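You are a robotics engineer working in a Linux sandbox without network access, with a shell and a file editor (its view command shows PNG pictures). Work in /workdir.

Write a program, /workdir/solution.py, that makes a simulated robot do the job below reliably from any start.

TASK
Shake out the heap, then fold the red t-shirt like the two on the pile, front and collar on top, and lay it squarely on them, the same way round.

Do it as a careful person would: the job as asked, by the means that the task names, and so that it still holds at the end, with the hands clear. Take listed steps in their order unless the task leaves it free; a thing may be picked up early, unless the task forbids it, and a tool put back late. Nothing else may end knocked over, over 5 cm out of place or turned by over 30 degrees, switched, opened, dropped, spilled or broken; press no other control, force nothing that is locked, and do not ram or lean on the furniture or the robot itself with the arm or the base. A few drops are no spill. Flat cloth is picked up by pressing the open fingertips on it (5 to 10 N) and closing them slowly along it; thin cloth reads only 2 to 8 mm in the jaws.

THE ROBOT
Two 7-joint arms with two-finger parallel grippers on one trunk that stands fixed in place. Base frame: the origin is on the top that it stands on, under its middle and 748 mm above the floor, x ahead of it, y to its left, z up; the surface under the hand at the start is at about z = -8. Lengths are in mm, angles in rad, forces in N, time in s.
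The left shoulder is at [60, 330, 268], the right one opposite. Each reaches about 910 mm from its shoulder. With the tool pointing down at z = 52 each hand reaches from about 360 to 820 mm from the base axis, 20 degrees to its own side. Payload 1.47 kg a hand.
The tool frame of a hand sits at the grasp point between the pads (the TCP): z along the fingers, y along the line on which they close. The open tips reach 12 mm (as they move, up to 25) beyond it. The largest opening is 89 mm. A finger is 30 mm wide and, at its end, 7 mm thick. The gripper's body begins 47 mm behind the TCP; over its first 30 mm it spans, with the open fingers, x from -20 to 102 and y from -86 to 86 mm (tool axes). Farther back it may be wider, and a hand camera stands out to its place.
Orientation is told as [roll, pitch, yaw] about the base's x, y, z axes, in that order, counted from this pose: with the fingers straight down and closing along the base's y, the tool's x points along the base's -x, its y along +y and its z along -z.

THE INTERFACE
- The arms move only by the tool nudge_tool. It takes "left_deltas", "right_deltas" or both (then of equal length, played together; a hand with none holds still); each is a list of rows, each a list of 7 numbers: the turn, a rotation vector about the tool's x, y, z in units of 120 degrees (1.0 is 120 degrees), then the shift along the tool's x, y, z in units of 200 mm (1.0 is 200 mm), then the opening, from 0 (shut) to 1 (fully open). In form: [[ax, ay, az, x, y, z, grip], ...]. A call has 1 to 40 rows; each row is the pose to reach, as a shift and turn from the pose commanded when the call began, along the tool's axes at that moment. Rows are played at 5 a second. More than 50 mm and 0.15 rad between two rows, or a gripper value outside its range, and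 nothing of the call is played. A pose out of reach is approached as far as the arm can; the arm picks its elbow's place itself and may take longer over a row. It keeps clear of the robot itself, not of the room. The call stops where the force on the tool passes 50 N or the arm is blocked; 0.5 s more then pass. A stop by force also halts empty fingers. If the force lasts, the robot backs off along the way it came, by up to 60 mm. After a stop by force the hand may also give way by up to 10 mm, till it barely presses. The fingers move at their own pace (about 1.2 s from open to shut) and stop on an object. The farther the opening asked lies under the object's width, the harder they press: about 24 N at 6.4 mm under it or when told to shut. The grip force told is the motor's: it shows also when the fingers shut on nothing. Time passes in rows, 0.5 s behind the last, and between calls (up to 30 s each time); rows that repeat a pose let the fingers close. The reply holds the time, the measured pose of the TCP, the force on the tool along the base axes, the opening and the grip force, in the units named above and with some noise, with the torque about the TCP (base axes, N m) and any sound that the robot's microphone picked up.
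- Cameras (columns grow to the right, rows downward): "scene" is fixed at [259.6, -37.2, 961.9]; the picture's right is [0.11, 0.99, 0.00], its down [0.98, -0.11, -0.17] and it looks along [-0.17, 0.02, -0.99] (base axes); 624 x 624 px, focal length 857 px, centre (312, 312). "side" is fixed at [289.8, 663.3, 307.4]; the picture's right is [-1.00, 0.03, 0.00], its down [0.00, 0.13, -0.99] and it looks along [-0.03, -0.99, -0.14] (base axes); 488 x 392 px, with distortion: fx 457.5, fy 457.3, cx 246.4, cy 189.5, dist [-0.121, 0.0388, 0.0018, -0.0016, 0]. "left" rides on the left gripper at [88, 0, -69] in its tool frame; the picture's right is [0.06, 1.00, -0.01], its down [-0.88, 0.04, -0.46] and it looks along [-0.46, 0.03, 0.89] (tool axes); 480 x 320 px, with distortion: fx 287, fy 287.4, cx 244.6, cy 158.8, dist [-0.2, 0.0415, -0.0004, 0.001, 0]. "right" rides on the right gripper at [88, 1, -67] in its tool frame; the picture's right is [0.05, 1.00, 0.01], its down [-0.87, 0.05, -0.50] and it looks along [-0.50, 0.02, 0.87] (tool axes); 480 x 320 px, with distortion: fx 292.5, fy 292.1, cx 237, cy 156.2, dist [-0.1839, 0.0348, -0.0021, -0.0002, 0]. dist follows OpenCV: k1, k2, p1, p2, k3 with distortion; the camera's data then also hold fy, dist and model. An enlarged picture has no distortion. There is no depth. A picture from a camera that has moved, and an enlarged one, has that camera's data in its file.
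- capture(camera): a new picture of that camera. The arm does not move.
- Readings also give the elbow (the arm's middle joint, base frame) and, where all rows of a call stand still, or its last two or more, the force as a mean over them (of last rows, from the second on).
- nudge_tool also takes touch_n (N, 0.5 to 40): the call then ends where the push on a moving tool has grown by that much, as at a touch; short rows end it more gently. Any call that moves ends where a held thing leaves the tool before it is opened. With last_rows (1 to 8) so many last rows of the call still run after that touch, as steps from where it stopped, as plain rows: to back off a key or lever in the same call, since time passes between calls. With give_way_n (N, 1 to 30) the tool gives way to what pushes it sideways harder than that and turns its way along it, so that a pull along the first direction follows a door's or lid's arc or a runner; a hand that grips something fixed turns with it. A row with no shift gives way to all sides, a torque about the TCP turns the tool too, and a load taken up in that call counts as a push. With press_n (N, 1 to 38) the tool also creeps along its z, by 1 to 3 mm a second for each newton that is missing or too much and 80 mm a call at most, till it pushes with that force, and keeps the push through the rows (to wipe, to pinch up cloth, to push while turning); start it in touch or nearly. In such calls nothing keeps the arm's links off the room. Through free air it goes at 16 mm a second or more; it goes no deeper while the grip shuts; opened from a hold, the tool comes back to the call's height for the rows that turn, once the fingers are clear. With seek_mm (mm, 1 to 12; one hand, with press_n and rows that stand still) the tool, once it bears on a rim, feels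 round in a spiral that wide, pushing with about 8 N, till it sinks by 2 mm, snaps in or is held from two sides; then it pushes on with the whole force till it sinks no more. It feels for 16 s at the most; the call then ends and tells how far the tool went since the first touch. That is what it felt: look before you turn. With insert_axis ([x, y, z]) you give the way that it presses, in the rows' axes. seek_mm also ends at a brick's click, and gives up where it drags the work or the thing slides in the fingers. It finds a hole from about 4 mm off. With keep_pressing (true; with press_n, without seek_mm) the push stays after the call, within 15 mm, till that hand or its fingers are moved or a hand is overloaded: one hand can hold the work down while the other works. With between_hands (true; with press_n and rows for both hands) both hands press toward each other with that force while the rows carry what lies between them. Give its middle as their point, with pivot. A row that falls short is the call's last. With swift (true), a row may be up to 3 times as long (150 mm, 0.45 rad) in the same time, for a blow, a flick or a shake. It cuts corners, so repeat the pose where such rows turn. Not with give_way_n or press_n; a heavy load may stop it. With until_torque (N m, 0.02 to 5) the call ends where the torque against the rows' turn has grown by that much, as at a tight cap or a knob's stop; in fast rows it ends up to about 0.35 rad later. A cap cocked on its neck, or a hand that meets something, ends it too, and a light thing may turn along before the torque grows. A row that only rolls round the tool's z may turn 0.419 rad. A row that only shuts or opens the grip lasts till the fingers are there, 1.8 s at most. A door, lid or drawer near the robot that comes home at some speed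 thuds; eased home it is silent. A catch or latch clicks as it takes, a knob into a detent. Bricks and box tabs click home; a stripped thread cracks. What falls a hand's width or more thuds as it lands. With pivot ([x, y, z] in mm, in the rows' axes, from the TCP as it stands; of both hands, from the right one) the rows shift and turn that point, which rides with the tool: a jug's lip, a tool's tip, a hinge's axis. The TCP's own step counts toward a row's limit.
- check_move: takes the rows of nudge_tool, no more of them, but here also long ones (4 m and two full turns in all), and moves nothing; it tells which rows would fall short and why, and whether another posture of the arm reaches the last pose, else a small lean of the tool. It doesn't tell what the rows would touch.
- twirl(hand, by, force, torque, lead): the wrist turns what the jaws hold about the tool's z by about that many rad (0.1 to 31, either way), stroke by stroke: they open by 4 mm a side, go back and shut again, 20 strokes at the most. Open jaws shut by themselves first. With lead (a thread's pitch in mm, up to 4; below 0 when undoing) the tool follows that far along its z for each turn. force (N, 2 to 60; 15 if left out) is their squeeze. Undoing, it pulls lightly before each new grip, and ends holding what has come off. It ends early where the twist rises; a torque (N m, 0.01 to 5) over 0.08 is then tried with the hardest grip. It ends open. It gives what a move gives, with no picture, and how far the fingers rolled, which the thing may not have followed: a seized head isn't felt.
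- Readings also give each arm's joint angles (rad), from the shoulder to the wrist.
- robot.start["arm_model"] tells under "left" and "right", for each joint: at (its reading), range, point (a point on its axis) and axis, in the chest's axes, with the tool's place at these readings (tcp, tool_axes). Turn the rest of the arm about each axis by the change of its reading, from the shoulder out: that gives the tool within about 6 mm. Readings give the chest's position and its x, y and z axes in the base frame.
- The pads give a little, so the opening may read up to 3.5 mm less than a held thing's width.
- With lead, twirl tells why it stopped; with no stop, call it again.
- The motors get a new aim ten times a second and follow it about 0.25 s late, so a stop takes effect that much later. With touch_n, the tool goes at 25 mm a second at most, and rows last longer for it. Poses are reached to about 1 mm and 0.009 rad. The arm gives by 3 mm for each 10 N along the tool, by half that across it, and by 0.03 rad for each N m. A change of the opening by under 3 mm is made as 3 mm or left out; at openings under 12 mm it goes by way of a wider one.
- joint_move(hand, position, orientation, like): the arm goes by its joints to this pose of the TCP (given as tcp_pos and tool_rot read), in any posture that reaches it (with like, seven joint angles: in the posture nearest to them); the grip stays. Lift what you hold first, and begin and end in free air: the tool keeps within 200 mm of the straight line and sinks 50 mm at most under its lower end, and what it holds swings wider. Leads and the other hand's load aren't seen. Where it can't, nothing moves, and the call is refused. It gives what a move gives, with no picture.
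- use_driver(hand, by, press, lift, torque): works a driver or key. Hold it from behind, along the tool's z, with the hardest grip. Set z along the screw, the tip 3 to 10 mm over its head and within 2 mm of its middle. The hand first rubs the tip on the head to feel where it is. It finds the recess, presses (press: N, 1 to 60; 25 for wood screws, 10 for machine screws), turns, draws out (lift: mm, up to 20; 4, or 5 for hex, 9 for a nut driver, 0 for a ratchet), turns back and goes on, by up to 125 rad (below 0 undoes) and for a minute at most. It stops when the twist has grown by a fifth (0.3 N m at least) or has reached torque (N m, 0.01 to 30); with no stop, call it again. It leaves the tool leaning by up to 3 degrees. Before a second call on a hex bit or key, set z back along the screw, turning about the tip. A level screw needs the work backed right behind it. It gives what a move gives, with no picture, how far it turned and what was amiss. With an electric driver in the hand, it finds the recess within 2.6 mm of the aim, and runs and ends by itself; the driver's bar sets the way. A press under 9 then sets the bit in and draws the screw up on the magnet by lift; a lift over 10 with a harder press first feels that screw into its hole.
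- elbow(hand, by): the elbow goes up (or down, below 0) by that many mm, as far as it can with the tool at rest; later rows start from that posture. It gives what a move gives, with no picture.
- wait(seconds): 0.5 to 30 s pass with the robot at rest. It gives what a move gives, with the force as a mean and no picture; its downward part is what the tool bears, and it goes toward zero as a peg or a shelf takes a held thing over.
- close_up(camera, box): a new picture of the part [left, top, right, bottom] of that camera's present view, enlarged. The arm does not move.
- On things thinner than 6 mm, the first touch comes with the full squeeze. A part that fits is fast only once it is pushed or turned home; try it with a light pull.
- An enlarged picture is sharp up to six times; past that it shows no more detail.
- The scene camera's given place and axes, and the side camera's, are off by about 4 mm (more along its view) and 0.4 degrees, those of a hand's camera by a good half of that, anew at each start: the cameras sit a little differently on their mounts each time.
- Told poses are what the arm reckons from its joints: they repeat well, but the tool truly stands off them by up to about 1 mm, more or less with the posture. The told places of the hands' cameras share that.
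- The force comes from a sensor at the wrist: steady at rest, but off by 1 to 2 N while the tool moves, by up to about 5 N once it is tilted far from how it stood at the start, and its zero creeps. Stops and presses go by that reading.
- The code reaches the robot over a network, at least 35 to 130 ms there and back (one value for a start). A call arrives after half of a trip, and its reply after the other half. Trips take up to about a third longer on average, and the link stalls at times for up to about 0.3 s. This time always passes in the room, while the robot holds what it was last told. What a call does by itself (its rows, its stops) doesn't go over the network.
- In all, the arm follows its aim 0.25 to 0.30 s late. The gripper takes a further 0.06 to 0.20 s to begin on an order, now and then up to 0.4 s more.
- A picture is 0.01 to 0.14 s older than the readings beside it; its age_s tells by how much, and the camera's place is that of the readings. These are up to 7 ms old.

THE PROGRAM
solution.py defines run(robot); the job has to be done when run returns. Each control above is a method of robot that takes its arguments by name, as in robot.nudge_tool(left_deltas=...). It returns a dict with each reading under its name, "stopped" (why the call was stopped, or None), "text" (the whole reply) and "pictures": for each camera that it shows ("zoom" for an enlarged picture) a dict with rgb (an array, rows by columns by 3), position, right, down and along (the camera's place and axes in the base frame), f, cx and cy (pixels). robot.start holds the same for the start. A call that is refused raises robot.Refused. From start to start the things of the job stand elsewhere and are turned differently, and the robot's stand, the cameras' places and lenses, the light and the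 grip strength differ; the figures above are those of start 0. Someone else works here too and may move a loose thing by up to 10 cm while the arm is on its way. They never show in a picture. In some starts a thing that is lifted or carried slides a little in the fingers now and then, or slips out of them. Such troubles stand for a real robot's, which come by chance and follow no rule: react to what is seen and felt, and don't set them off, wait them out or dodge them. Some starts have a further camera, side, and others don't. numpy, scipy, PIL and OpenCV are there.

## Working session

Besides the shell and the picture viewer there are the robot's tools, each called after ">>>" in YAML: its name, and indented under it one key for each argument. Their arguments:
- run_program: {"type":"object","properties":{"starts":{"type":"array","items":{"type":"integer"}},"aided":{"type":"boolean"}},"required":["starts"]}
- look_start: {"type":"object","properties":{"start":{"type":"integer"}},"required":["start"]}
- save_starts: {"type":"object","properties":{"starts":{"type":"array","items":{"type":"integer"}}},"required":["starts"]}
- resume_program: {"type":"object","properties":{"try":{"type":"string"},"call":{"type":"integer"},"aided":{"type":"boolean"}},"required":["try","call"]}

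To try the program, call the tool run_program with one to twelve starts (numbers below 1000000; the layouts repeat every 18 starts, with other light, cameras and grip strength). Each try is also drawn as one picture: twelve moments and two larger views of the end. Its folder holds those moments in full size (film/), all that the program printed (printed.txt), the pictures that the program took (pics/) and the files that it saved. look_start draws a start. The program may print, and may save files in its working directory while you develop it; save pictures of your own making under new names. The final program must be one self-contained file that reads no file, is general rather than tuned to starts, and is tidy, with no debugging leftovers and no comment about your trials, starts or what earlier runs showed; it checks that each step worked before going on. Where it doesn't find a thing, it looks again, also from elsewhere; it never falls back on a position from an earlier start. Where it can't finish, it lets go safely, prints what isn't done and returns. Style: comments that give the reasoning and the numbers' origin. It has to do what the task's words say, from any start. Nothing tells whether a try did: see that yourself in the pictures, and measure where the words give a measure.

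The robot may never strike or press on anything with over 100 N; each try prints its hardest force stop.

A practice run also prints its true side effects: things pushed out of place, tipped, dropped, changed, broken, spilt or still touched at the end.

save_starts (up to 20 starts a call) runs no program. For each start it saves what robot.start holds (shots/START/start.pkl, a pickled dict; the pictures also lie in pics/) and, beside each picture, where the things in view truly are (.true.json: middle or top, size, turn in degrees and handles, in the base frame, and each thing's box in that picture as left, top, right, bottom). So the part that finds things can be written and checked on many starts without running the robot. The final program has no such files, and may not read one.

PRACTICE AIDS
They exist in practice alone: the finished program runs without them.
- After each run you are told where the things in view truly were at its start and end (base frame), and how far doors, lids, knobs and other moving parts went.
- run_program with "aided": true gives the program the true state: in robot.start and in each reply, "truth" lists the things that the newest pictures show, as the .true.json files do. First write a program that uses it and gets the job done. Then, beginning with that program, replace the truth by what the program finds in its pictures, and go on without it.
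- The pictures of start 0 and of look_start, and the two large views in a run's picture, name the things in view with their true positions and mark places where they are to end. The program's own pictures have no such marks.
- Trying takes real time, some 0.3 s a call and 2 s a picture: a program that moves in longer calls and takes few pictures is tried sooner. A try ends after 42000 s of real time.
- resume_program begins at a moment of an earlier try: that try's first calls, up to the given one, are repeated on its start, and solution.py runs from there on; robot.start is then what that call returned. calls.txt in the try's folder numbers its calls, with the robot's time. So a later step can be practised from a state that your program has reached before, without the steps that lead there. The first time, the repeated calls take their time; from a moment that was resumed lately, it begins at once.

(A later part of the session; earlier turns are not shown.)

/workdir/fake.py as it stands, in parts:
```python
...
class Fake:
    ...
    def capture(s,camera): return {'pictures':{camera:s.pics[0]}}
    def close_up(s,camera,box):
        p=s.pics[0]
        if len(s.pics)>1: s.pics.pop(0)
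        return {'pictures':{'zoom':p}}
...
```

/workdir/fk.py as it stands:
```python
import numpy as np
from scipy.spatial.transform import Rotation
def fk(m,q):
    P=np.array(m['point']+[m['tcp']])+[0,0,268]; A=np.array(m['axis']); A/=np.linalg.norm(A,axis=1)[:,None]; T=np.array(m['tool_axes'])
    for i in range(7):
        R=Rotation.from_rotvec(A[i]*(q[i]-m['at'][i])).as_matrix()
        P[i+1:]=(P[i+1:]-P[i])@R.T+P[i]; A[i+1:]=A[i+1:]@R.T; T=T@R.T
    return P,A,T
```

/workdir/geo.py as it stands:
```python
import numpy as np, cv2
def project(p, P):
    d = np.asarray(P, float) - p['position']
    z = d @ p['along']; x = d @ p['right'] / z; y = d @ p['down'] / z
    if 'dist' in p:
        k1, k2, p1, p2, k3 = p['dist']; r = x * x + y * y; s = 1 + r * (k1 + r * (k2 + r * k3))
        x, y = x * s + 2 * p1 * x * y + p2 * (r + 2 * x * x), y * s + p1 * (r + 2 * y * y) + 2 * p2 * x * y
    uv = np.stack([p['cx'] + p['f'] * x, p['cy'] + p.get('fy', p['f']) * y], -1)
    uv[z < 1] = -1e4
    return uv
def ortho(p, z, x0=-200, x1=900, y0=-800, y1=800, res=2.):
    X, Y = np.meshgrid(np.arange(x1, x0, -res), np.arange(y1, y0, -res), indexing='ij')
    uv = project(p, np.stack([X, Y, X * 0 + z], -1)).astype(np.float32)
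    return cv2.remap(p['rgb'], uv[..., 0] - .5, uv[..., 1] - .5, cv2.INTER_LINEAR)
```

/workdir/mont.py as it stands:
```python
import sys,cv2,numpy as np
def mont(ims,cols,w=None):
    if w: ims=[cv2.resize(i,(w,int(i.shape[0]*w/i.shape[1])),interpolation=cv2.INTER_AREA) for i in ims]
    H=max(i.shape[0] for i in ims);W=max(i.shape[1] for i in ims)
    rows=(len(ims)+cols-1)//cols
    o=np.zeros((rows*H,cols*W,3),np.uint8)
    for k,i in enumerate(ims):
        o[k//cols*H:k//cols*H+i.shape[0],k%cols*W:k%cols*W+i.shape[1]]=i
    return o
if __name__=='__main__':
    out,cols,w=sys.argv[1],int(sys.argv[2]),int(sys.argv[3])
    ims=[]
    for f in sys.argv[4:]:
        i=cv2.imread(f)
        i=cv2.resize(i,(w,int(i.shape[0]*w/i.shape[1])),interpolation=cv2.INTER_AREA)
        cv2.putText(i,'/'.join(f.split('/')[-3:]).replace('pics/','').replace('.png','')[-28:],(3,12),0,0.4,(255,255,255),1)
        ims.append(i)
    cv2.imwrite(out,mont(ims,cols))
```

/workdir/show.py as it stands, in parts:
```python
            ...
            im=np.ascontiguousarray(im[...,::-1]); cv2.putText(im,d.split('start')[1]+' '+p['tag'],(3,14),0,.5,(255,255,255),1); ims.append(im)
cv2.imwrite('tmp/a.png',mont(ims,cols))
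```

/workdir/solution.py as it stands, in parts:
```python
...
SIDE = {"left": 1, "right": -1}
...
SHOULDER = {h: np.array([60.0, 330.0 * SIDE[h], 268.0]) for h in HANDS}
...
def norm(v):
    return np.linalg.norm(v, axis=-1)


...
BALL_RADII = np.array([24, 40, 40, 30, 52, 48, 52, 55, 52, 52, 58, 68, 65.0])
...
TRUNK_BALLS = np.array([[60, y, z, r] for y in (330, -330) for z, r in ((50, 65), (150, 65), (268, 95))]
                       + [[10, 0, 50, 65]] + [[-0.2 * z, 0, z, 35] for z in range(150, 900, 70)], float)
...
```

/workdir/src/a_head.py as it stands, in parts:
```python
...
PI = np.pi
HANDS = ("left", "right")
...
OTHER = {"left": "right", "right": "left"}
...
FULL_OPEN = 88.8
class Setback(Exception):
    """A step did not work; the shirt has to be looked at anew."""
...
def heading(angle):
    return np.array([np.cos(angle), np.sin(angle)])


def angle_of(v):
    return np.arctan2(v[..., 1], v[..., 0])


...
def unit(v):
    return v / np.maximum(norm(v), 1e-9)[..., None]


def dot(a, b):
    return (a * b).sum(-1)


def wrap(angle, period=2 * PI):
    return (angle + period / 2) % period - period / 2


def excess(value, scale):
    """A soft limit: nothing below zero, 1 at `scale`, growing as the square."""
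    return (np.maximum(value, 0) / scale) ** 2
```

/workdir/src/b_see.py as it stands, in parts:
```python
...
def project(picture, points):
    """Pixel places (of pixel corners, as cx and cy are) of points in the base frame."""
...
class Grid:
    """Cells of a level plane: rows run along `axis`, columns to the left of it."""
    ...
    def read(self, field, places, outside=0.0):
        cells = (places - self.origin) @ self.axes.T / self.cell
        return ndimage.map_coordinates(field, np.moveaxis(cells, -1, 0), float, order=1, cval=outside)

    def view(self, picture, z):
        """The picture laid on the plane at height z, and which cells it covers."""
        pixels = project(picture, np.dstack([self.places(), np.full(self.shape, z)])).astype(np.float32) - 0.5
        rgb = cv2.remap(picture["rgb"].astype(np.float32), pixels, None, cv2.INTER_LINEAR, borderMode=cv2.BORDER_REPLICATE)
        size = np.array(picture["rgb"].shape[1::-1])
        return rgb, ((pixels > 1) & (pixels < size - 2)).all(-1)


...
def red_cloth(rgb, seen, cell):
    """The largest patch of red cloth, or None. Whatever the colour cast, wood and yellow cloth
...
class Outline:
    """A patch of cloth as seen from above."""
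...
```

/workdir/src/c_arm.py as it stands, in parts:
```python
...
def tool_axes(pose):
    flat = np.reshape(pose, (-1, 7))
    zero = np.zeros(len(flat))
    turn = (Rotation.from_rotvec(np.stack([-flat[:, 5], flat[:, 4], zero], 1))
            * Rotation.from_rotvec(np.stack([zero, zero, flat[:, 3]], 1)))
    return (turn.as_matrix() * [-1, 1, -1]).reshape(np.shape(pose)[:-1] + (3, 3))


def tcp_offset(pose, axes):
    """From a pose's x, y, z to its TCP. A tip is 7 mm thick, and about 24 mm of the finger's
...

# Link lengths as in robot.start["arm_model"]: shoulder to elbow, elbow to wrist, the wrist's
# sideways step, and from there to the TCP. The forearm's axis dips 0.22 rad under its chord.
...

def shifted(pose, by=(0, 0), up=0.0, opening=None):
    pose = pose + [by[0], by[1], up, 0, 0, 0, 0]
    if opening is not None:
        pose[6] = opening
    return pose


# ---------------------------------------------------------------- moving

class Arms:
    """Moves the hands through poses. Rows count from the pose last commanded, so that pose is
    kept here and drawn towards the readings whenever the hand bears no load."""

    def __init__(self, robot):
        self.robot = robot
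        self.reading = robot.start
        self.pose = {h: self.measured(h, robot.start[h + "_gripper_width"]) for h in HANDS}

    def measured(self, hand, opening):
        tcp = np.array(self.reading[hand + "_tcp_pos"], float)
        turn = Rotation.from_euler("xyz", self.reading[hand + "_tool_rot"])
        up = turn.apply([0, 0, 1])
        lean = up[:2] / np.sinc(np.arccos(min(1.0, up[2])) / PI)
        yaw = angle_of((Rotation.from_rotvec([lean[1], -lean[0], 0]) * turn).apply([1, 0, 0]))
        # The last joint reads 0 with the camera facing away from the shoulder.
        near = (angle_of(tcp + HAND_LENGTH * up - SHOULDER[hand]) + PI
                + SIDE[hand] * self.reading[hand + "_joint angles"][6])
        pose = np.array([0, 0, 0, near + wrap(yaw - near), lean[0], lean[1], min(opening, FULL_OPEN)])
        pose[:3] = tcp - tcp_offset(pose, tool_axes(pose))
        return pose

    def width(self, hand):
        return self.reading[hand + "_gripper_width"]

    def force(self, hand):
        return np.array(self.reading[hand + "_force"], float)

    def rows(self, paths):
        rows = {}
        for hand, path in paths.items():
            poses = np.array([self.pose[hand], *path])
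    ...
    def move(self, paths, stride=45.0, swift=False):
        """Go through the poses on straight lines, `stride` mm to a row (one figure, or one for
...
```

```bash
cd /workdir && cat > an1.py <<'E'
import pickle,numpy as np,re,collections,sys
from fk import fk
from solution import *
np.set_printoptions(precision=2,suppress=True,linewidth=200)
M,out=pickle.load(open(sys.argv[1],'rb'))
print(''.join({'ref':'x','jm':'.','body':'B','arms':'A'}[o[0]] for o in out))
NAMES='fing kn1 kn2 cam grip grip2 flange wrist f1 f2 f3 elbow upper'.split()
def balls(h,q):
    P,A,T=fk(M[h],q); x,y,z=T; tcp=P[7]; wrist=P[5]; forearm=-SIDE[h]*A[4]; elbow=P[3]
    return np.stack([tcp, tcp - 65 * z + 32 * y, tcp - 65 * z - 32 * y, tcp + 88 * x - 69 * z,
                      tcp - 125 * z - 8 * x, tcp - 185 * z, tcp-247*z, wrist, wrist - 90 * forearm,
                      wrist - 180 * forearm, wrist - 270 * forearm, elbow, (elbow + SHOULDER[h]) / 2])
R=collections.defaultdict(list)
for o in out:
    if o[0]=='body' and o[4] and 'body' in o[4][0]:
        b=balls('left',o[3]['left'])[:12]; g=norm(b[:,None]-TRUNK_BALLS[:,:3])-BALL_RADII[:12,None]-TRUNK_BALLS[:,3]
        i,j=np.unravel_index(g.argmin(),g.shape); R[NAMES[i],tuple(TRUNK_BALLS[j].astype(int).tolist())].append(int(g.min()))
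    elif o[0]=='body' and o[4]: print(o[4][0][-90:],np.array(o[3]['left']))
    if o[0]=='arms':
        a,b=balls('left',o[3]['left']),balls('right',o[3]['right']); g=norm(a[:,None]-b)-BALL_RADII[:,None]-BALL_RADII
        i,j=np.unravel_index(g.argmin(),g.shape); R[tuple(sorted((NAMES[i],NAMES[j]))),'STOP' if o[5] else 'meet' if o[4] and 'other' in o[4][0] else 'free'].append(int(g.min()))
for k,v in sorted(R.items(),key=str): print(k,sorted(v))
E
python3 an1.py runs/010_start6/out.pkl
```

```text
....B..B..B..B..B..B..B..B..B..B..B..B..B..B..B..B..B..B..B..B..B..B..B..B..B..B..B..B..B..B..B..B..B..B..B..B..B..B..B..B..B..B..B..B..B..B..B..B..B..B..B..B..B..B..B..B..B..B..B..B..B..B..B..B..B..B..B..B..B..B..B..B..B..B..B..B..B..B..B..B..B..B..B..B..B..B..B..B..B..B..B..B..B..B..B..B..B..B..B..B..Bx.B..B..B..B..B..B..B..B..B....A....Axxxxxxxxxxx..A....A....Ax...A....Axxx....A....Axxxxxxxxxxxxxxxxxxxxxxxxxxxxxxxxxxxxxxxxxxxxxxxxxxxxxxxxxxxxxxxxxxxxxxxxxxxxxxxxxxxxxxxxxxxxxxxxxxxxxxxxxxxxxxxxxxxxxxxxxxxxxxxxxxxxxxxxxxxxxxxxxxxxxxxxxxxxxxxxxxxxxxxxxxxxxxxxxxxxxxxxxxxxxxxxxxxxxxxxxxxxxxxxxxxxxxxxxxxxxxxxxxxxxxxxxxxxxxxxxxxxxxxxxxxxxxxxxxxxxxxxxxxxxxxxxxxxxxxxxxxxxxxxxxx
14 (row 14: joint 2, 4, 7 at its end (1 is at the shoulder); short by 10.0 mm and 0.0 rad) [ 0.91 -2.01 -1.14  3.16 -1.1   2.06  3.05]
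row 13 (row 13: joint 2, 4 at its end (1 is at the shoulder); short by 7.0 mm and 0.0 rad) [-0.02 -2.02 -1.16  3.16 -1.13  2.04  1.34]
ow 18 (row 18: joint 2, 4 at its end (1 is at the shoulder); short by 13.0 mm and 0.0 rad) [ 1.78 -2.02 -1.33  3.16 -1.17  1.18 -0.42]
ow 13 (row 13: joint 2, 4 at its end (1 is at the shoulder); short by 14.0 mm and 0.0 rad) [ 0.02 -2.02 -1.18  3.16 -1.16  2.02 -1.17]
ow 14 (row 14: joint 2, 4 at its end (1 is at the shoulder); short by 13.0 mm and 0.0 rad) [-0.17 -2.02 -1.17  3.16 -1.09  2.02  2.71]
ow 16 (row 16: joint 2, 4 at its end (1 is at the shoulder); short by 11.0 mm and 0.0 rad) [-0.16 -2.02 -1.19  3.16 -0.95  2.01  0.86]
('cam', (60, 330, 268, 95)) [-23]
('f1', (60, 330, 268, 95)) [-7, -6, -5, 1, 2, 8, 10, 13]
('fing', (10, 0, 50, 65)) [-5, -5, -4, -3, -2, -2, -2]
('fing', (60, 330, 268, 95)) [-32, -29, -23, -21, -20, -20, -17, -16, -15, -15, -14, -14, -14, -12, -10, -9, 12, 12, 13, 13]
('fing', (60, 330, 50, 65)) [23, 26, 28, 28, 29, 29, 32]
('grip', (60, 330, 268, 95)) [-20]
('kn1', (-58, 0, 290, 35)) [2]
('kn1', (60, 330, 150, 65)) [18, 18, 19, 25, 29]
('kn1', (60, 330, 268, 95)) [-23, -20, -13, -1, 0]
('kn2', (60, 330, 150, 65)) [17, 21, 23, 31]
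('kn2', (60, 330, 268, 95)) [-35, -34, -31, -29, -28, -22, -15, -14, -5, -1, -1, 0, 3, 4, 18]
('wrist', (60, 330, 268, 95)) [-17, -16, -13]
(('cam', 'kn1'), 'STOP') [-30]
(('cam', 'kn2'), 'free') [-30]
(('flange', 'flange'), 'STOP') [-11]
(('grip', 'grip'), 'STOP') [-16]
(('grip', 'kn1'), 'STOP') [-11]
(('kn1', 'kn1'), 'STOP') [-16]
(('kn1', 'kn1'), 'free') [-11]
(('kn1', 'kn2'), 'STOP') [-16]
(('kn2', 'kn2'), 'free') [-13]
```

```bash
cd /workdir
grep -v "^\[.*look" runs/009_start111/log.txt | cut -c1-230 | sed -n 5,30p; python3 - <<'E'
import pickle,glob,cv2,numpy as np
from geo import *; from mont import mont
ims=[]
for n in (1,4,6,8,9,10,13,15):
    o=pickle.load(open(f'runs/006_start{n}/out.pkl','rb'))
    P=o['pics']; P=list(P.values()) if isinstance(P,dict) else P
    if n==1: print(type(o['pics']),len(P),[np.round(p['position']) for p in P])
    for p in P[:2]:
        im=np.ascontiguousarray(ortho(p,-5,-250,900,-700,750,res=3.7)[...,::-1]); cv2.putText(im,str(n),(3,14),0,.5,(255,255,255),1); ims.append(im)
cv2.imwrite('tmp/a.png',mont(ims,4))
E
```

```text
[22s t=6.6] pinch<lay  | l [302  52  27] F[0.5, 0.4, 3.1] w40.3 el[151 294 549] j7 1.1 | r [ 342 -162   27] F[0.3, 0.1, 1.5] w39.5 el[ 117 -300  559] j7 0.7
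[127s t=9.5] pinch<lay  | l [308  35  27] F[-0.6, 1.6, 8.2] w3.4 el[164 290 544] j7 1.1 | r [ 350 -144   26] F[-0.7, 0.8, 9.7] w3.0 el[ 126 -293  556] j7 0.7
 None
[201s t=11.9] lay  | l [385 145 350] F[0.4, -1.0, -0.4] w3.4 el[ -5 309 558] j7 0.4 | r [ 383 -260  349] F[0.2, 1.5, -0.6] w2.7 el[ -31 -353  551] j7 0.9
[240s t=13.4] lay  | l [384 144 350] F[0.2, -0.2, -0.3] w3.4 el[ -4 310 558] j7 0.5 | r [ 383 -260  350] F[0.1, 0.5, -0.1] w2.7 el[ -29 -355  551] j7 0.9
[290s t=15.9] lay  | l [555 142 327] F[-0.1, -0.4, -0.4] w3.4 el[165 309 546] j7 0.5 | r [ 554 -262  327] F[0.0, 0.6, -0.1] w2.7 el[ 132 -319  557] j7 0.8
[395s t=20.3] lay  | l [245 139  29] F[-0.1, -0.1, 1.5] w3.4 el[ 63 297 564] j7 0.8 | r [ 256 -264   31] F[0.5, 0.5, 2.5] w2.7 el[ 140 -312  554] j7 0.7
[448s t=23.0] release<lay  | l [181 139 151] F[0.0, 0.0, -0.2] w39.5 el[-96 365 519] j7 0.7 | r [ 191 -264  158] F[-0.1, 0.5, 0.2] w39.9 el[ -23 -357  553] j7 0.8
   pic 0 laid1_right look {'own_corners': [[446.0, 62.0, -1.0], [518.0, -223.0, 7.0], [218.0, -266.0, -2.0], [203.0, 138.0, 6.0]], 'neck': [346.0, -73.0, 22.0], 'lies_open': 0.64, 'top_z': 38.0}
   pic 1 laid1_rightZ look {'own_corners': [[446.0, 62.0, -1.0], [518.0, -223.0, 7.0], [218.0, -266.0, -2.0], [203.0, 138.0, 6.0]], 'neck': [346.0, -73.0, 22.0], 'lies_open': 0.64, 'top_z': 38.0}
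plan [np.float64(0.1), np.float64(0.2), np.float64(0.3), np.float64(0.4), np.float64(83.3), np.float64(85.8), np.float64(95.4), np.float64(139.4)] {'right': [[521.48, -209.79, -3.3, 4.74, -0.0, 0.0, 32.0], [585.0, -206.24, 2.7, 4.
[454s t=28.3] pinch<lay  | l [291 470 342] F[-0.1, -0.3, 0.1] w88.9 el[-118  398  497] j7 -0.6 | r [ 290 -470  340] F[-0.6, -0.2, -0.6] w88.5 el[-114 -472  463] j7 -0.7
[456s t=30.8] pinch<lay  | l [479  85 151] F[-0.3, 0.2, 0.1] w31.9 el[134 272 551] j7 -1.1 | r [ 522 -211  152] F[-0.3, 0.3, -0.3] w32.3 el[ 130 -254  547] j7 -1.5
   check can<pinch<lay every row is in reach
[482s t=33.0] pinch<lay  | l [479  85  26] F[0.1, 0.0, 2.2] w31.9 el[183 225 518] j7 -1.1 | r [ 521 -211   26] F[-0.3, 0.1, 0.2] w32.3 el[ 181 -193  503] j7 -1.8
[533s t=35.4] pinch<lay  | l [467  84  24] F[-0.2, -0.3, 5.9] w0.0 el[178 227 521] j7 -1.1 | r [ 512 -210   24] F[1.3, -0.2, 6.3] w2.3 el[ 176 -196  507] j7 -1.8
 None
[587s t=38.5] lay  | l [240  76 478] F[0.0, 0.4, -0.1] w0.0 el[ 22 391 557] j7 -0.7 | r [ 239 -216  478] F[0.2, 0.1, -0.3] w2.3 el[   8 -489  514] j7 -0.5
[612s t=40.3] lay  | l [144  86 455] F[-0.3, 0.0, 0.6] w0.0 el[ -8 439 537] j7 -0.5 | r [ 144 -206  455] F[0.2, 0.2, -0.5] w2.3 el[ -23 -515  486] j7 -0.4
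[688s t=45.2] lay  | l [585  86  26] F[0.0, -0.1, 0.3] w0.0 el[237 203 470] j7 -1.4 | r [ 583 -206   26] F[0.1, 0.0, 1.7] w2.3 el[ 220 -183  472] j7 -1.6
[719s t=47.3] release<lay  | l [642  87 147] F[0.2, 0.2, -0.1] w39.9 el[244 215 472] j7 -1.4 | r [ 640 -206  145] F[0.2, 0.1, 0.2] w40.3 el[ 226 -204  481] j7 -1.6
   pic 2 laid2_right look {'own_corners': [[380.0, -297.0, 14.0], [590.0, -215.0, 1.0], [285.0, -251.0, -2.0], [358.0, -122.0, -2.0]], 'neck': [151.0, -172.0, 7.0], 'lies_open': 0.48, 'top_z': 43.0}
   pic 3 laid2_rightZ look {'own_corners': [[380.0, -297.0, 14.0], [590.0, -215.0, 1.0], [285.0, -251.0, -2.0], [358.0, -122.0, -2.0]], 'neck': [151.0, -172.0, 7.0], 'lies_open': 0.48, 'top_z': 43.0}
<class 'list'> 4 [array([349., 227., 602.]), array([ 351., -235.,  600.]), array([349., 227., 602.]), array([ 351., -235.,  600.])]
```

View /workdir/tmp/a.png

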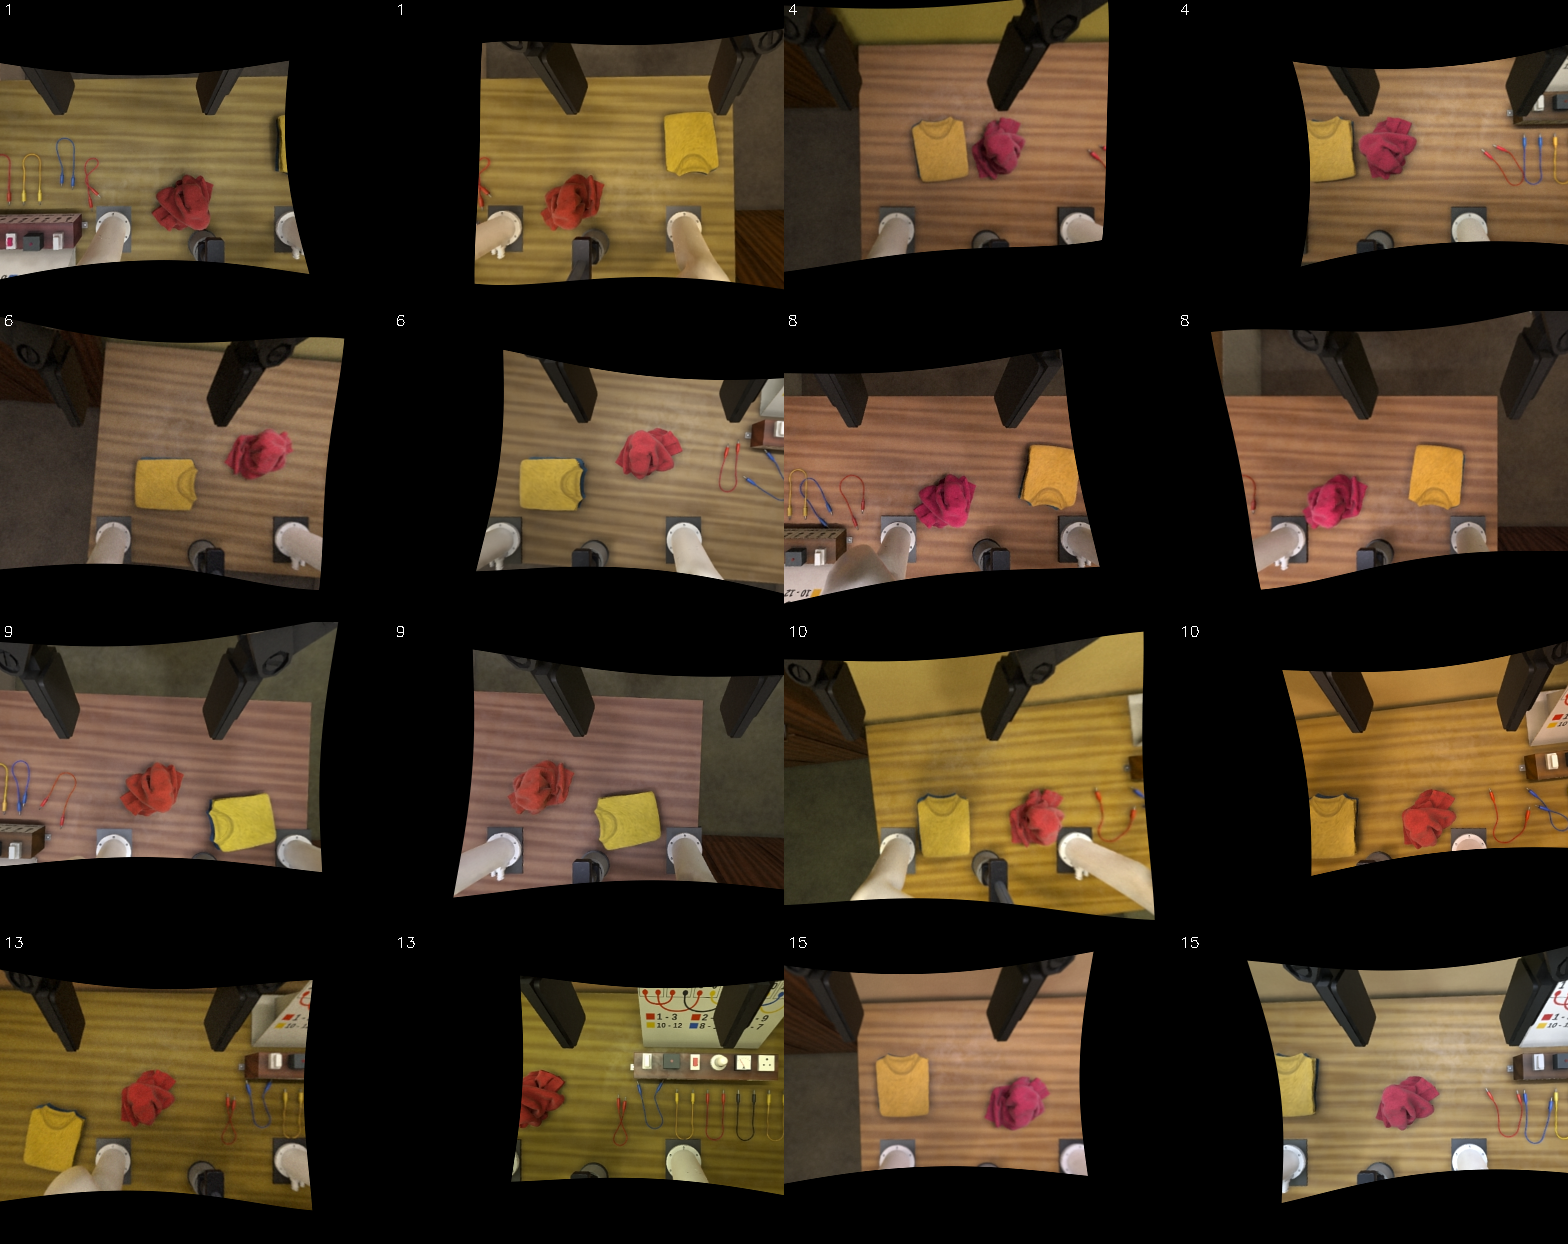

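```bash
cd /workdir
cp src/c_arm.py tmp/c_arm_old.py && python3 - <<'E'
s=open('/workdir/src/c_arm.py').read()
head=s[:s.index('# Link lengths as in')]
moving=s[s.index('# ---------------------------------------------------------------- moving'):]
mid='''def shifted(pose, by=(0, 0), up=0.0, opening=None):
    pose = pose + [by[0], by[1], up, 0, 0, 0, 0]
    if opening is not None:
        pose[6] = opening
    return pose


# Links as in robot.start["arm_model"]: shoulder to elbow, elbow to wrist, the wrist's sideways
# step, and from there to the TCP. The elbow is set off, so that the axes of upper arm and
# forearm make these angles with their chords.
UPPER_ARM, FOREARM, WRIST_STEP, HAND_LENGTH = 297.7, 351.2, 76.0, 247.0
UPPER_SKEW, FOREARM_SKEW = 0.177, 0.222

# Balls that cover fingers, knuckles (2), camera, gripper (2), flange, wrist, forearm (3), elbow
# and upper arm, with 10 mm or so to spare. Only the first nine can meet the robot's trunk.
BALL_RADII = np.array([24, 40, 40, 30, 52, 48, 52, 58, 58, 60, 64, 72, 72.0])
OUTER_BALLS = 9
# x, y, z, radius of the space that the controller keeps clear: round both arms' columns, and
# round the mast between them, which leans backwards.
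TRUNK_BALLS = np.array([[60, y, z, 97] for y in (330, -330) for z in (20, 80, 140, 200, 268)]
                       + [[10, 0, 50, 62]] + [[-0.2 * z, 0, z, 37] for z in range(130, 900, 60)], float)


def arm_shape(hand, poses):
    """The arm's balls and joint angles with the elbow up, and a cost for nearing its limits."""
    axes = tool_axes(poses)
    x, y, z = axes[..., 0], axes[..., 1], axes[..., 2]
    tcp = poses[..., :3] + tcp_offset(poses, axes)
    flange = tcp - HAND_LENGTH * z
    shoulder = SHOULDER[hand]
    step = unit((flange - shoulder) * [1, 1, 0]) + [0, 0, 1]
    for _ in range(3):      # the wrist's step lies in the plane of forearm and tool
        step = unit(step - dot(step, z)[..., None] * z)
        wrist = flange - WRIST_STEP * step
        stretch, line = norm(wrist - shoulder), unit(wrist - shoulder)
        outward = unit(line * [1, 1, 0])
        hinge = np.cross([0, 0, 1], outward)
        along = np.clip((stretch ** 2 + UPPER_ARM ** 2 - FOREARM ** 2) / (2 * stretch), -UPPER_ARM, UPPER_ARM)
        elbow = shoulder + along[..., None] * line + np.sqrt(UPPER_ARM ** 2 - along ** 2)[..., None] * np.cross(line, hinge)
        chord = unit(wrist - elbow)
        forearm = np.cos(FOREARM_SKEW) * chord + np.sin(FOREARM_SKEW) * np.cross(hinge, chord)
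        step = forearm + 0.2 * step
    step = unit(flange - wrist)
    nominal = poses[..., 3] - angle_of(flange - shoulder) - PI
    roll = nominal + wrap(np.arctan2(dot(y, step), dot(x, step)) - nominal)
    upper, fore = (np.arctan2(dot(v, outward), v[..., 2]) for v in (elbow - shoulder, forearm))
    bend = np.cross(step, z)
    twist = np.arctan2(dot(np.cross(hinge, bend), forearm), dot(hinge, bend))
    mirror = -SIDE[hand]
    joints = np.stack([mirror * angle_of(outward), upper - UPPER_SKEW, 0 * upper, fore - upper + UPPER_SKEW,
                       mirror * twist, np.arctan2(dot(forearm, step), dot(forearm, z)), -mirror * roll], -1)
    balls = np.stack([tcp, tcp - 65 * z + 32 * y, tcp - 65 * z - 32 * y, tcp + 88 * x - 69 * z,
                      tcp - 125 * z - 8 * x, tcp - 185 * z, flange, wrist, wrist - 90 * forearm,
                      wrist - 180 * forearm, wrist - 270 * forearm, elbow, (elbow + shoulder) / 2], -2)
    gaps = distances(balls[..., :OUTER_BALLS, :], TRUNK_BALLS[:, :3]) - TRUNK_BALLS[:, 3]
    gap = (gaps.min(-1) - BALL_RADII[:OUTER_BALLS]).min(-1)
    cost = (limit(stretch - 636, 40)                        # the arm is straight at 649
            + limit(170 - stretch, 90)                      # and folded up tight at 145
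            + limit(100 - dot(wrist - shoulder, outward), 60)       # the shoulder's singular pose
            + limit(abs(roll) - 2.95, 0.5)                  # the last joint ends at 3.05
            + limit(abs(twist) - 1.9, 0.8)
            + limit(5 - gap, 35))
    return balls, joints, cost


def arms_gap(a, b):
    """The clearance between each of one arm's shapes and each of the other's."""
    return ((distances(a, b) - BALL_RADII).min(3) - BALL_RADII[:, None]).min(1)


class Choices:
    """The best few of the poses among which one hand may choose at one moment."""

    def __init__(self, hand, poses, cost, room, spare=0.0):
        balls, _, strain = arm_shape(hand, poses)
        cost = cost + strain + room.cost(balls, spare)
        best = np.argsort(cost)[:22]
        self.poses, self.balls, self.cost, self.spare = poses[best], balls[best], cost[best], spare

    def beside(self, other):
        return self.cost[:, None] + other.cost + limit(self.spare - arms_gap(self.balls, other.balls), 35)


FREE_LEANS = np.array([[0, 0]] + [size * heading(2 * PI * k / count) for size, count in
                                  ((0.2, 6), (0.4, 12), (0.65, 12), (0.9, 16), (1.15, 20)) for k in range(count)])


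class Station:
    """A place that the fingertips pass. `jaw` is the direction in which they close, give or
    take half a turn. Where they press on the cloth both have to touch, so the hand may only
    lean at right angles to `jaw`; where they let go it should lean by `lean`."""

    def __init__(self, xy, z, jaw, opening=0.0, lean=None, pressing=False):
        self.pose = np.array([xy[0], xy[1], z, jaw - PI / 2, 0, 0, opening], float)
        sideways = heading(self.pose[3])
        if pressing:
            self.leans = np.linspace(-0.45, 0.45, 7)[:, None] * sideways
            self.cost = (norm(self.leans) / 0.3) ** 2
        else:       # leaning along the jaw only bends held cloth, leaning sideways wrings it
            self.leans = FREE_LEANS
            self.cost = (FREE_LEANS @ sideways / 0.7) ** 2 + (FREE_LEANS @ heading(jaw) / 1.2) ** 2
            if lean is not None:
                self.cost = self.cost + ((FREE_LEANS - lean) @ heading(jaw) / 0.4) ** 2

    def choices(self, hand, turn, room):
        poses = np.tile(self.pose, (len(self.leans), 1))
        poses[:, 3] += turn
        poses[:, 4:6] = self.leans
        return Choices(hand, poses, self.cost, room)


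def smoothest(left, right):
    """The cheapest way through two hands' lists of Choices, changes of lean counted in."""
    total, trail, last = 0.0, [], None
    for pair in zip(left, right):
        if last:
            a, b = (1.5 * distances(old.poses[:, 4:6], new.poses[:, 4:6]) ** 2 for old, new in zip(last, pair))
            first = total[:, None, :] + a[:, :, None]
            second = first.min(0)[:, :, None] + b
            trail.append((first.argmin(0), second.argmin(1)))
            total = second.min(1)
        total, last = total + pair[0].beside(pair[1]), pair
    picks = [np.unravel_index(total.argmin(), total.shape)]
    for from_left, from_right in reversed(trail):
        i, j = picks[0]
        picks.insert(0, (from_left[i, from_right[i, j]], from_right[i, j]))
    return total.min(), {hand: np.array([choices.poses[pick[k]] for choices, pick in zip(track, picks)])
                         for k, (hand, track) in enumerate(zip(HANDS, (left, right)))}


def plan_tracks(tracks, room):
    """Share two lists of Stations out between the hands. For each way of doing so, and each way
    round that the jaws can face, find the leans that keep the arms in range and clear.
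    Yields (cost, {hand: poses}), best first."""
    ways = {}
    for (index, track), hand in itertools.product(enumerate(tracks), HANDS):
        middle = np.mean([s.pose[3] - angle_of(s.pose[:3] - SHOULDER[hand]) - PI for s in track])
        first = wrap(middle, PI) - middle
        ways[index, hand] = [[s.choices(hand, turn, room) for s in track]
                             for turn in (first, first - PI * np.sign(first + middle))]
    # What the hands cost singly is a lower bound, so most pairings never need working out.
    queue = [(sum(c.cost[0] for c in left + right), (left, right)) for index in (0, 1)
             for left in ways[index, "left"] for right in ways[1 - index, "right"]]
    while queue:
        cost, way = queue.pop(np.argmin([cost for cost, _ in queue]))
        if isinstance(way, dict):
            yield cost, way
        else:
            queue.append(smoothest(*way))


def stand_off(poses, room, up):
    """Poses above these, in air free enough for the joints to take their own way from there."""
    offsets = [np.zeros(2)] + [size * heading(k * PI / 4) for size in (40, 80) for k in range(8)]
    left, right = (Choices(hand, np.array([shifted(poses[hand], by, up) for by in offsets]),
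                           norm(np.array(offsets)) / 200, room, spare=50) for hand in HANDS)
    table = left.beside(right)
    i, j = np.unravel_index(table.argmin(), table.shape)
    return {"left": left.poses[i], "right": right.poses[j]}


'''
moving+='''
    def reach(self, hand, pose):
        """Go through free air by the joints, which also puts the elbow up, as the plans expect."""
        axes = tool_axes(pose)
        pose = shifted(pose, opening=self.pose[hand][6])
        joints = arm_shape(hand, pose)[1]
        if abs(joints - self.reading[hand + "_joint angles"]).max() < 0.02:
            return
        try:
            self.reading = self.robot.joint_move(
                hand=hand, position=(pose[:3] + tcp_offset(pose, axes)).tolist(), like=joints.tolist(),
                orientation=Rotation.from_matrix(axes * [-1, 1, -1]).as_euler("xyz").tolist())
        except self.robot.Refused:
            self.move({hand: [pose]})
            return
        self.pose[hand] = self.measured(hand, pose[6])
        if self.reading["stopped"]:
            raise Setback(self.reading["stopped"])
'''
open('/workdir/src/c_arm.py','w').write(head+mid+moving)
a=open('/workdir/src/a_head.py').read()
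a=a.replace('''def wrap(angle''','''def distances(a, b):
    """From each of the points a to each of the points b."""
    pa, pb = a.reshape(-1, a.shape[-1]), b.reshape(-1, b.shape[-1])
    squares = dot(pa, pa)[:, None] + dot(pb, pb) - 2 * pa @ pb.T
    return np.sqrt(np.maximum(squares, 0)).reshape(a.shape[:-1] + b.shape[:-1])


def wrap(angle''')
a=a.rstrip('\n')+'''


def limit(beyond, warning):
    """The cost of going `beyond` a limit: it sets in `warning` before it, is 3 at the limit and
    soars past it."""
    return 3 * excess(beyond + warning, warning) + excess(beyond, warning / 20)


'''
open('/workdir/src/a_head.py','w').write(a)
E
cat > e7.py <<'E'
import pickle
class Room:
    def cost(self, balls, spare=0):
        return limit((balls[..., 0] + BALL_RADII).max(-1) - 540, 30) + limit(-150 - (balls[..., 0] - BALL_RADII).min(-1), 40)
PARK = {h: np.array([270, 540 * SIDE[h], 380, PI + .8 * SIDE[h], 0, 0, FULL_OPEN]) for h in HANDS}
def run(robot):
    A = Arms(robot); room = Room(); out = {}; truth = {}; eye = {}
    for h in HANDS:
        p = robot.start['pictures'][h]; ax = tool_axes(A.pose[h]); eye[h] = ((p['position'] - np.array(robot.start[h + '_tcp_pos'])) @ ax, p['along'] @ ax)
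    def view_pose(h, middle, height, yaw):
        pose = np.array([0, 0, 0, yaw, 0, 0, FULL_OPEN]); g = (tool_axes(pose) @ eye[h][1])[:2]
        pose[4:6] = np.arcsin(norm(g)) * unit(g); ax = tool_axes(pose)
        pose[:3] = [*middle, height] - ax @ eye[h][0] - tcp_offset(pose, ax); return pose
    def cap(h, tag):
        r = robot.capture(camera=h); truth.update({t['name']: t for t in r['truth']}); out[tag] = r['pictures'][h]; return out[tag]
    def zoom(h, p, c, half, tag):
        u = project(p, np.array(c, float)); r = half * p['f'] / (p['position'][2] - c[2])
        out[tag] = robot.close_up(camera=h, box=np.clip([u[0] - 1.5 * r, u[1] - r, u[0] + 1.5 * r, u[1] + r], 0, [480, 320] * 2).astype(int).tolist())['pictures']['zoom']
    def look(c, height):
        opts = [(h, Choices(h, np.array([view_pose(h, c, height, angle_of(c - SHOULDER[h][:2]) + y) for y in np.arange(.3, 6, .25)]), 0., room, 30)) for h in HANDS]
        h, o = min(opts, key=lambda o: o[1].cost[0] + norm(c - SHOULDER[o[0]][:2]) / 1000)
        A.reach(OTHER[h], PARK[OTHER[h]]); A.reach(h, o.poses[0]); out.setdefault('log', []).append((h, o.cost[0], o.poses[0])); return h
    for h in HANDS: A.reach(h, view_pose(h, [350, 210 * SIDE[h]], 700, PI))
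    for h in HANDS: cap(h, 'survey_' + h)
    c = np.array(truth['folded yellow t-shirt']['centre'][:2]); h = look(c, 500); zoom(h, cap(h, 'pile'), [*c, 30], 170, 'pileZ')
    A.move({h: [shifted(A.pose[h], [0, -140 * SIDE[h]])]}); zoom(h, cap(h, 'pile2'), [*c, 30], 170, 'pile2Z')
    c = np.array(truth['red t-shirt']['centre'][:2]); h = look(c, 640); zoom(h, cap(h, 'heap'), [*c, 0], 200, 'heapZ')
    out['truth'] = truth; pickle.dump(out, open('out.pkl', 'wb'))
E
cat src/a_head.py src/b_see.py src/c_arm.py e7.py > solution.py; cat fake.py
```

```text
# dry run: a robot that reaches every row and replays saved pictures
import pickle,sys,numpy as np,runpy,os
from scipy.spatial.transform import Rotation as Rot
class Fake:
    class Refused(Exception): pass
    def __init__(s,start,pics):
        s.start=start; s.l=dict(start); s.pics=pics
    def nudge_tool(s,swift=False,**kw):
        l=dict(s.l); l['pictures']={}; l.pop('truth',None)
        for h,sd in (('left',1),('right',-1)):
            if h+'_deltas' not in kw: continue
            r=np.array(kw[h+'_deltas']); assert len(r)<=40
            R=Rot.from_euler('xyz',l[h+'_tool_rot']).as_matrix()*[-1,1,-1]
            rr=np.vstack([np.zeros(7),r]); q=Rot.from_rotvec(rr[:,:3]*np.radians(120))
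            assert np.linalg.norm(np.diff(rr[:,3:6],axis=0),axis=1).max()*200<=(150 if swift else 50) and (q[:-1].inv()*q[1:]).magnitude().max()<=(.45 if swift else .15)
            l[h+'_tcp_pos']=list(l[h+'_tcp_pos']+R@r[-1,3:6]*200); R=R@q[-1].as_matrix()*[-1,1,-1]
            l[h+'_tool_rot']=list(Rot.from_matrix(R).as_euler('xyz')); l[h+'_gripper_width']=max(4,r[-1,6]*88.8)
            p=l[h+'_tcp_pos']+247*R[:,2]; j=list(l[h+'_joint angles']); j[6]=sd*((np.arctan2(R[1,0],R[0,0])-np.arctan2(p[1]-330*sd,p[0]-60))%(2*np.pi)-np.pi); l[h+'_joint angles']=j
        l['t']+=.2*len(r)+.6; s.l=l; return l
    def check_move(s,**kw): return {'text':'ok'}
    def capture(s,camera): return {'pictures':{camera:s.pics[0]}}
    def close_up(s,camera,box):
        p=s.pics[0]
        if len(s.pics)>1: s.pics.pop(0)
        return {'pictures':{'zoom':p}}
if __name__=='__main__':
    import json
    st=pickle.load(open(f'shots/{sys.argv[1]}/start.pkl','rb')); st['truth']=json.load(open(f'shots/{sys.argv[1]}/pics/000_scene.true.json'))['things']
    pics=[p for p in pickle.load(open('runs/008_start183/pics.pkl','rb')) if p['tag'].startswith('laid')]
    m=runpy.run_path('solution.py'); os.chdir('tmp'); m['run'](Fake(st,pics))
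```

>>> run_program:
  starts: [28]
  aided: true

```text
start 28: the program crashed; ended at 7 s after 4 calls; force stops 0; side effects: none; picture: runs/011_start28/film.png
truly, at the start (base frame, mm): red t-shirt middle [178.0, -176.0, 28.0], its own corners (two of the hem, then the upper outer ends) [[102.0, -198.0, -3.0], [171.0, -174.0, -3.0], [249.0, -261.0, -3.0], [107.0, -113.0, -3.0]], the middle of its top edge [265.0, -179.0, 1.0], 20% lying open; blue banana plug middle [271.0, -560.0, 2.0], turned -40.0 degrees; red banana plug middle [262.0, -413.0, 2.0], turned -72.0 degrees; blue banana plug middle [216.0, -597.0, 2.0], turned -20.0 degrees; red banana plug middle [194.0, -545.0, 2.0], turned -102.0 degrees; wiring chart middle [560.0, -751.0, 129.0], turned -83.0 degrees; blue patch lead middle [183.0, -646.0, -1.0]; red patch lead middle [140.0, -463.0, -1.0]; folded yellow t-shirt middle [156.0, 158.0, 26.0]; folded blue t-shirt middle [161.0, 165.0, 6.0]
truly, at the end (base frame, mm): red t-shirt middle [178.0, -176.0, 28.0], its own corners (two of the hem, then the upper outer ends) [[102.0, -198.0, -3.0], [171.0, -174.0, -3.0], [249.0, -261.0, -3.0], [107.0, -113.0, -3.0]], the middle of its top edge [265.0, -179.0, 1.0], 20% lying open
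Traceback (most recent call last):
  File "solution.py", line 565, in run
    c = np.array(truth['folded yellow t-shirt']['centre'][:2]); h = look(c, 500); zoom(h, cap(h, 'pile'), [*c, 30], 170, 'pileZ')
                 ~~~~~^^^^^^^^^^^^^^^^^^^^^^^^^
KeyError: 'folded yellow t-shirt'
```

```bash
cd /workdir && ls runs/011_start28/pics; python3 mont.py tmp/a.png 2 480 $(ls runs/011_start28/pics/*.png | tail -2)
```

```text
000_left.json
000_left.png
000_right.json
000_right.png
000_scene.json
000_scene.png
000_side.json
000_side.png
004_left.json
004_left.png
005_right.json
005_right.png
```

View /workdir/tmp/a.png

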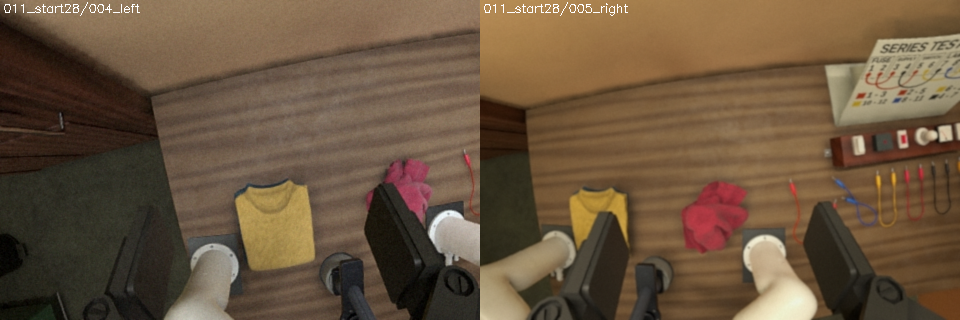

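```bash
cd /workdir && python3 - <<'E'
s=open('e7.py').read()
s=s.replace("[350, 210 * SIDE[h]], 700","[310, 210 * SIDE[h]], 700")
s=s.replace("""    c = np.array(truth['folded yellow t-shirt']['centre'][:2]); h""","""    for h in HANDS: A.reach(h, view_pose(h, [250, 560 * SIDE[h]], 620, PI + .6 * SIDE[h])); cap(h, 'outer_' + h)
    g = Grid([300, 0], [300, 400], 2.); ms = [m for m in (red_cloth(*g.view(out['survey_' + h], 25), 2.) for h in HANDS) if m is not None]
    hc = Outline(g, max(ms, key=np.sum)).middle
    n = int(np.argmin(norm(HEAPS - hc) + 1e4 * (np.arange(18) // 9 != BATCH))); out['n'] = n
    c = PILES[n]; h""").replace("c = np.array(truth['red t-shirt']['centre'][:2]); h","c = hc; h")
s=s.replace("def run(robot):","""HEAPS = np.array([(292,-71),(157,69),(357,120),(327,-50),(355,-35),(367,34),(376,-197),(328,-42),(196,151),(286,184),(178,-176),(363,-182),(386,-13),(290,210),(337,6),(290,-100),(324,-171),(269,-62)], float)
PILES = np.array([(295,369),(368,-347),(318,461),(335,297),(354,171),(419,327),(263,139),(330,300),(286,-213),(177,-125),(156,158),(269,92),(376,313),(148,537),(317,232),(350,300),(382,202),(341,252)], float)
BATCH = 0
def run(robot):""")
open('e7.py','w').write(s)
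E
cat src/a_head.py src/b_see.py src/c_arm.py e7.py > solution.py
```

```text
(no output)
```

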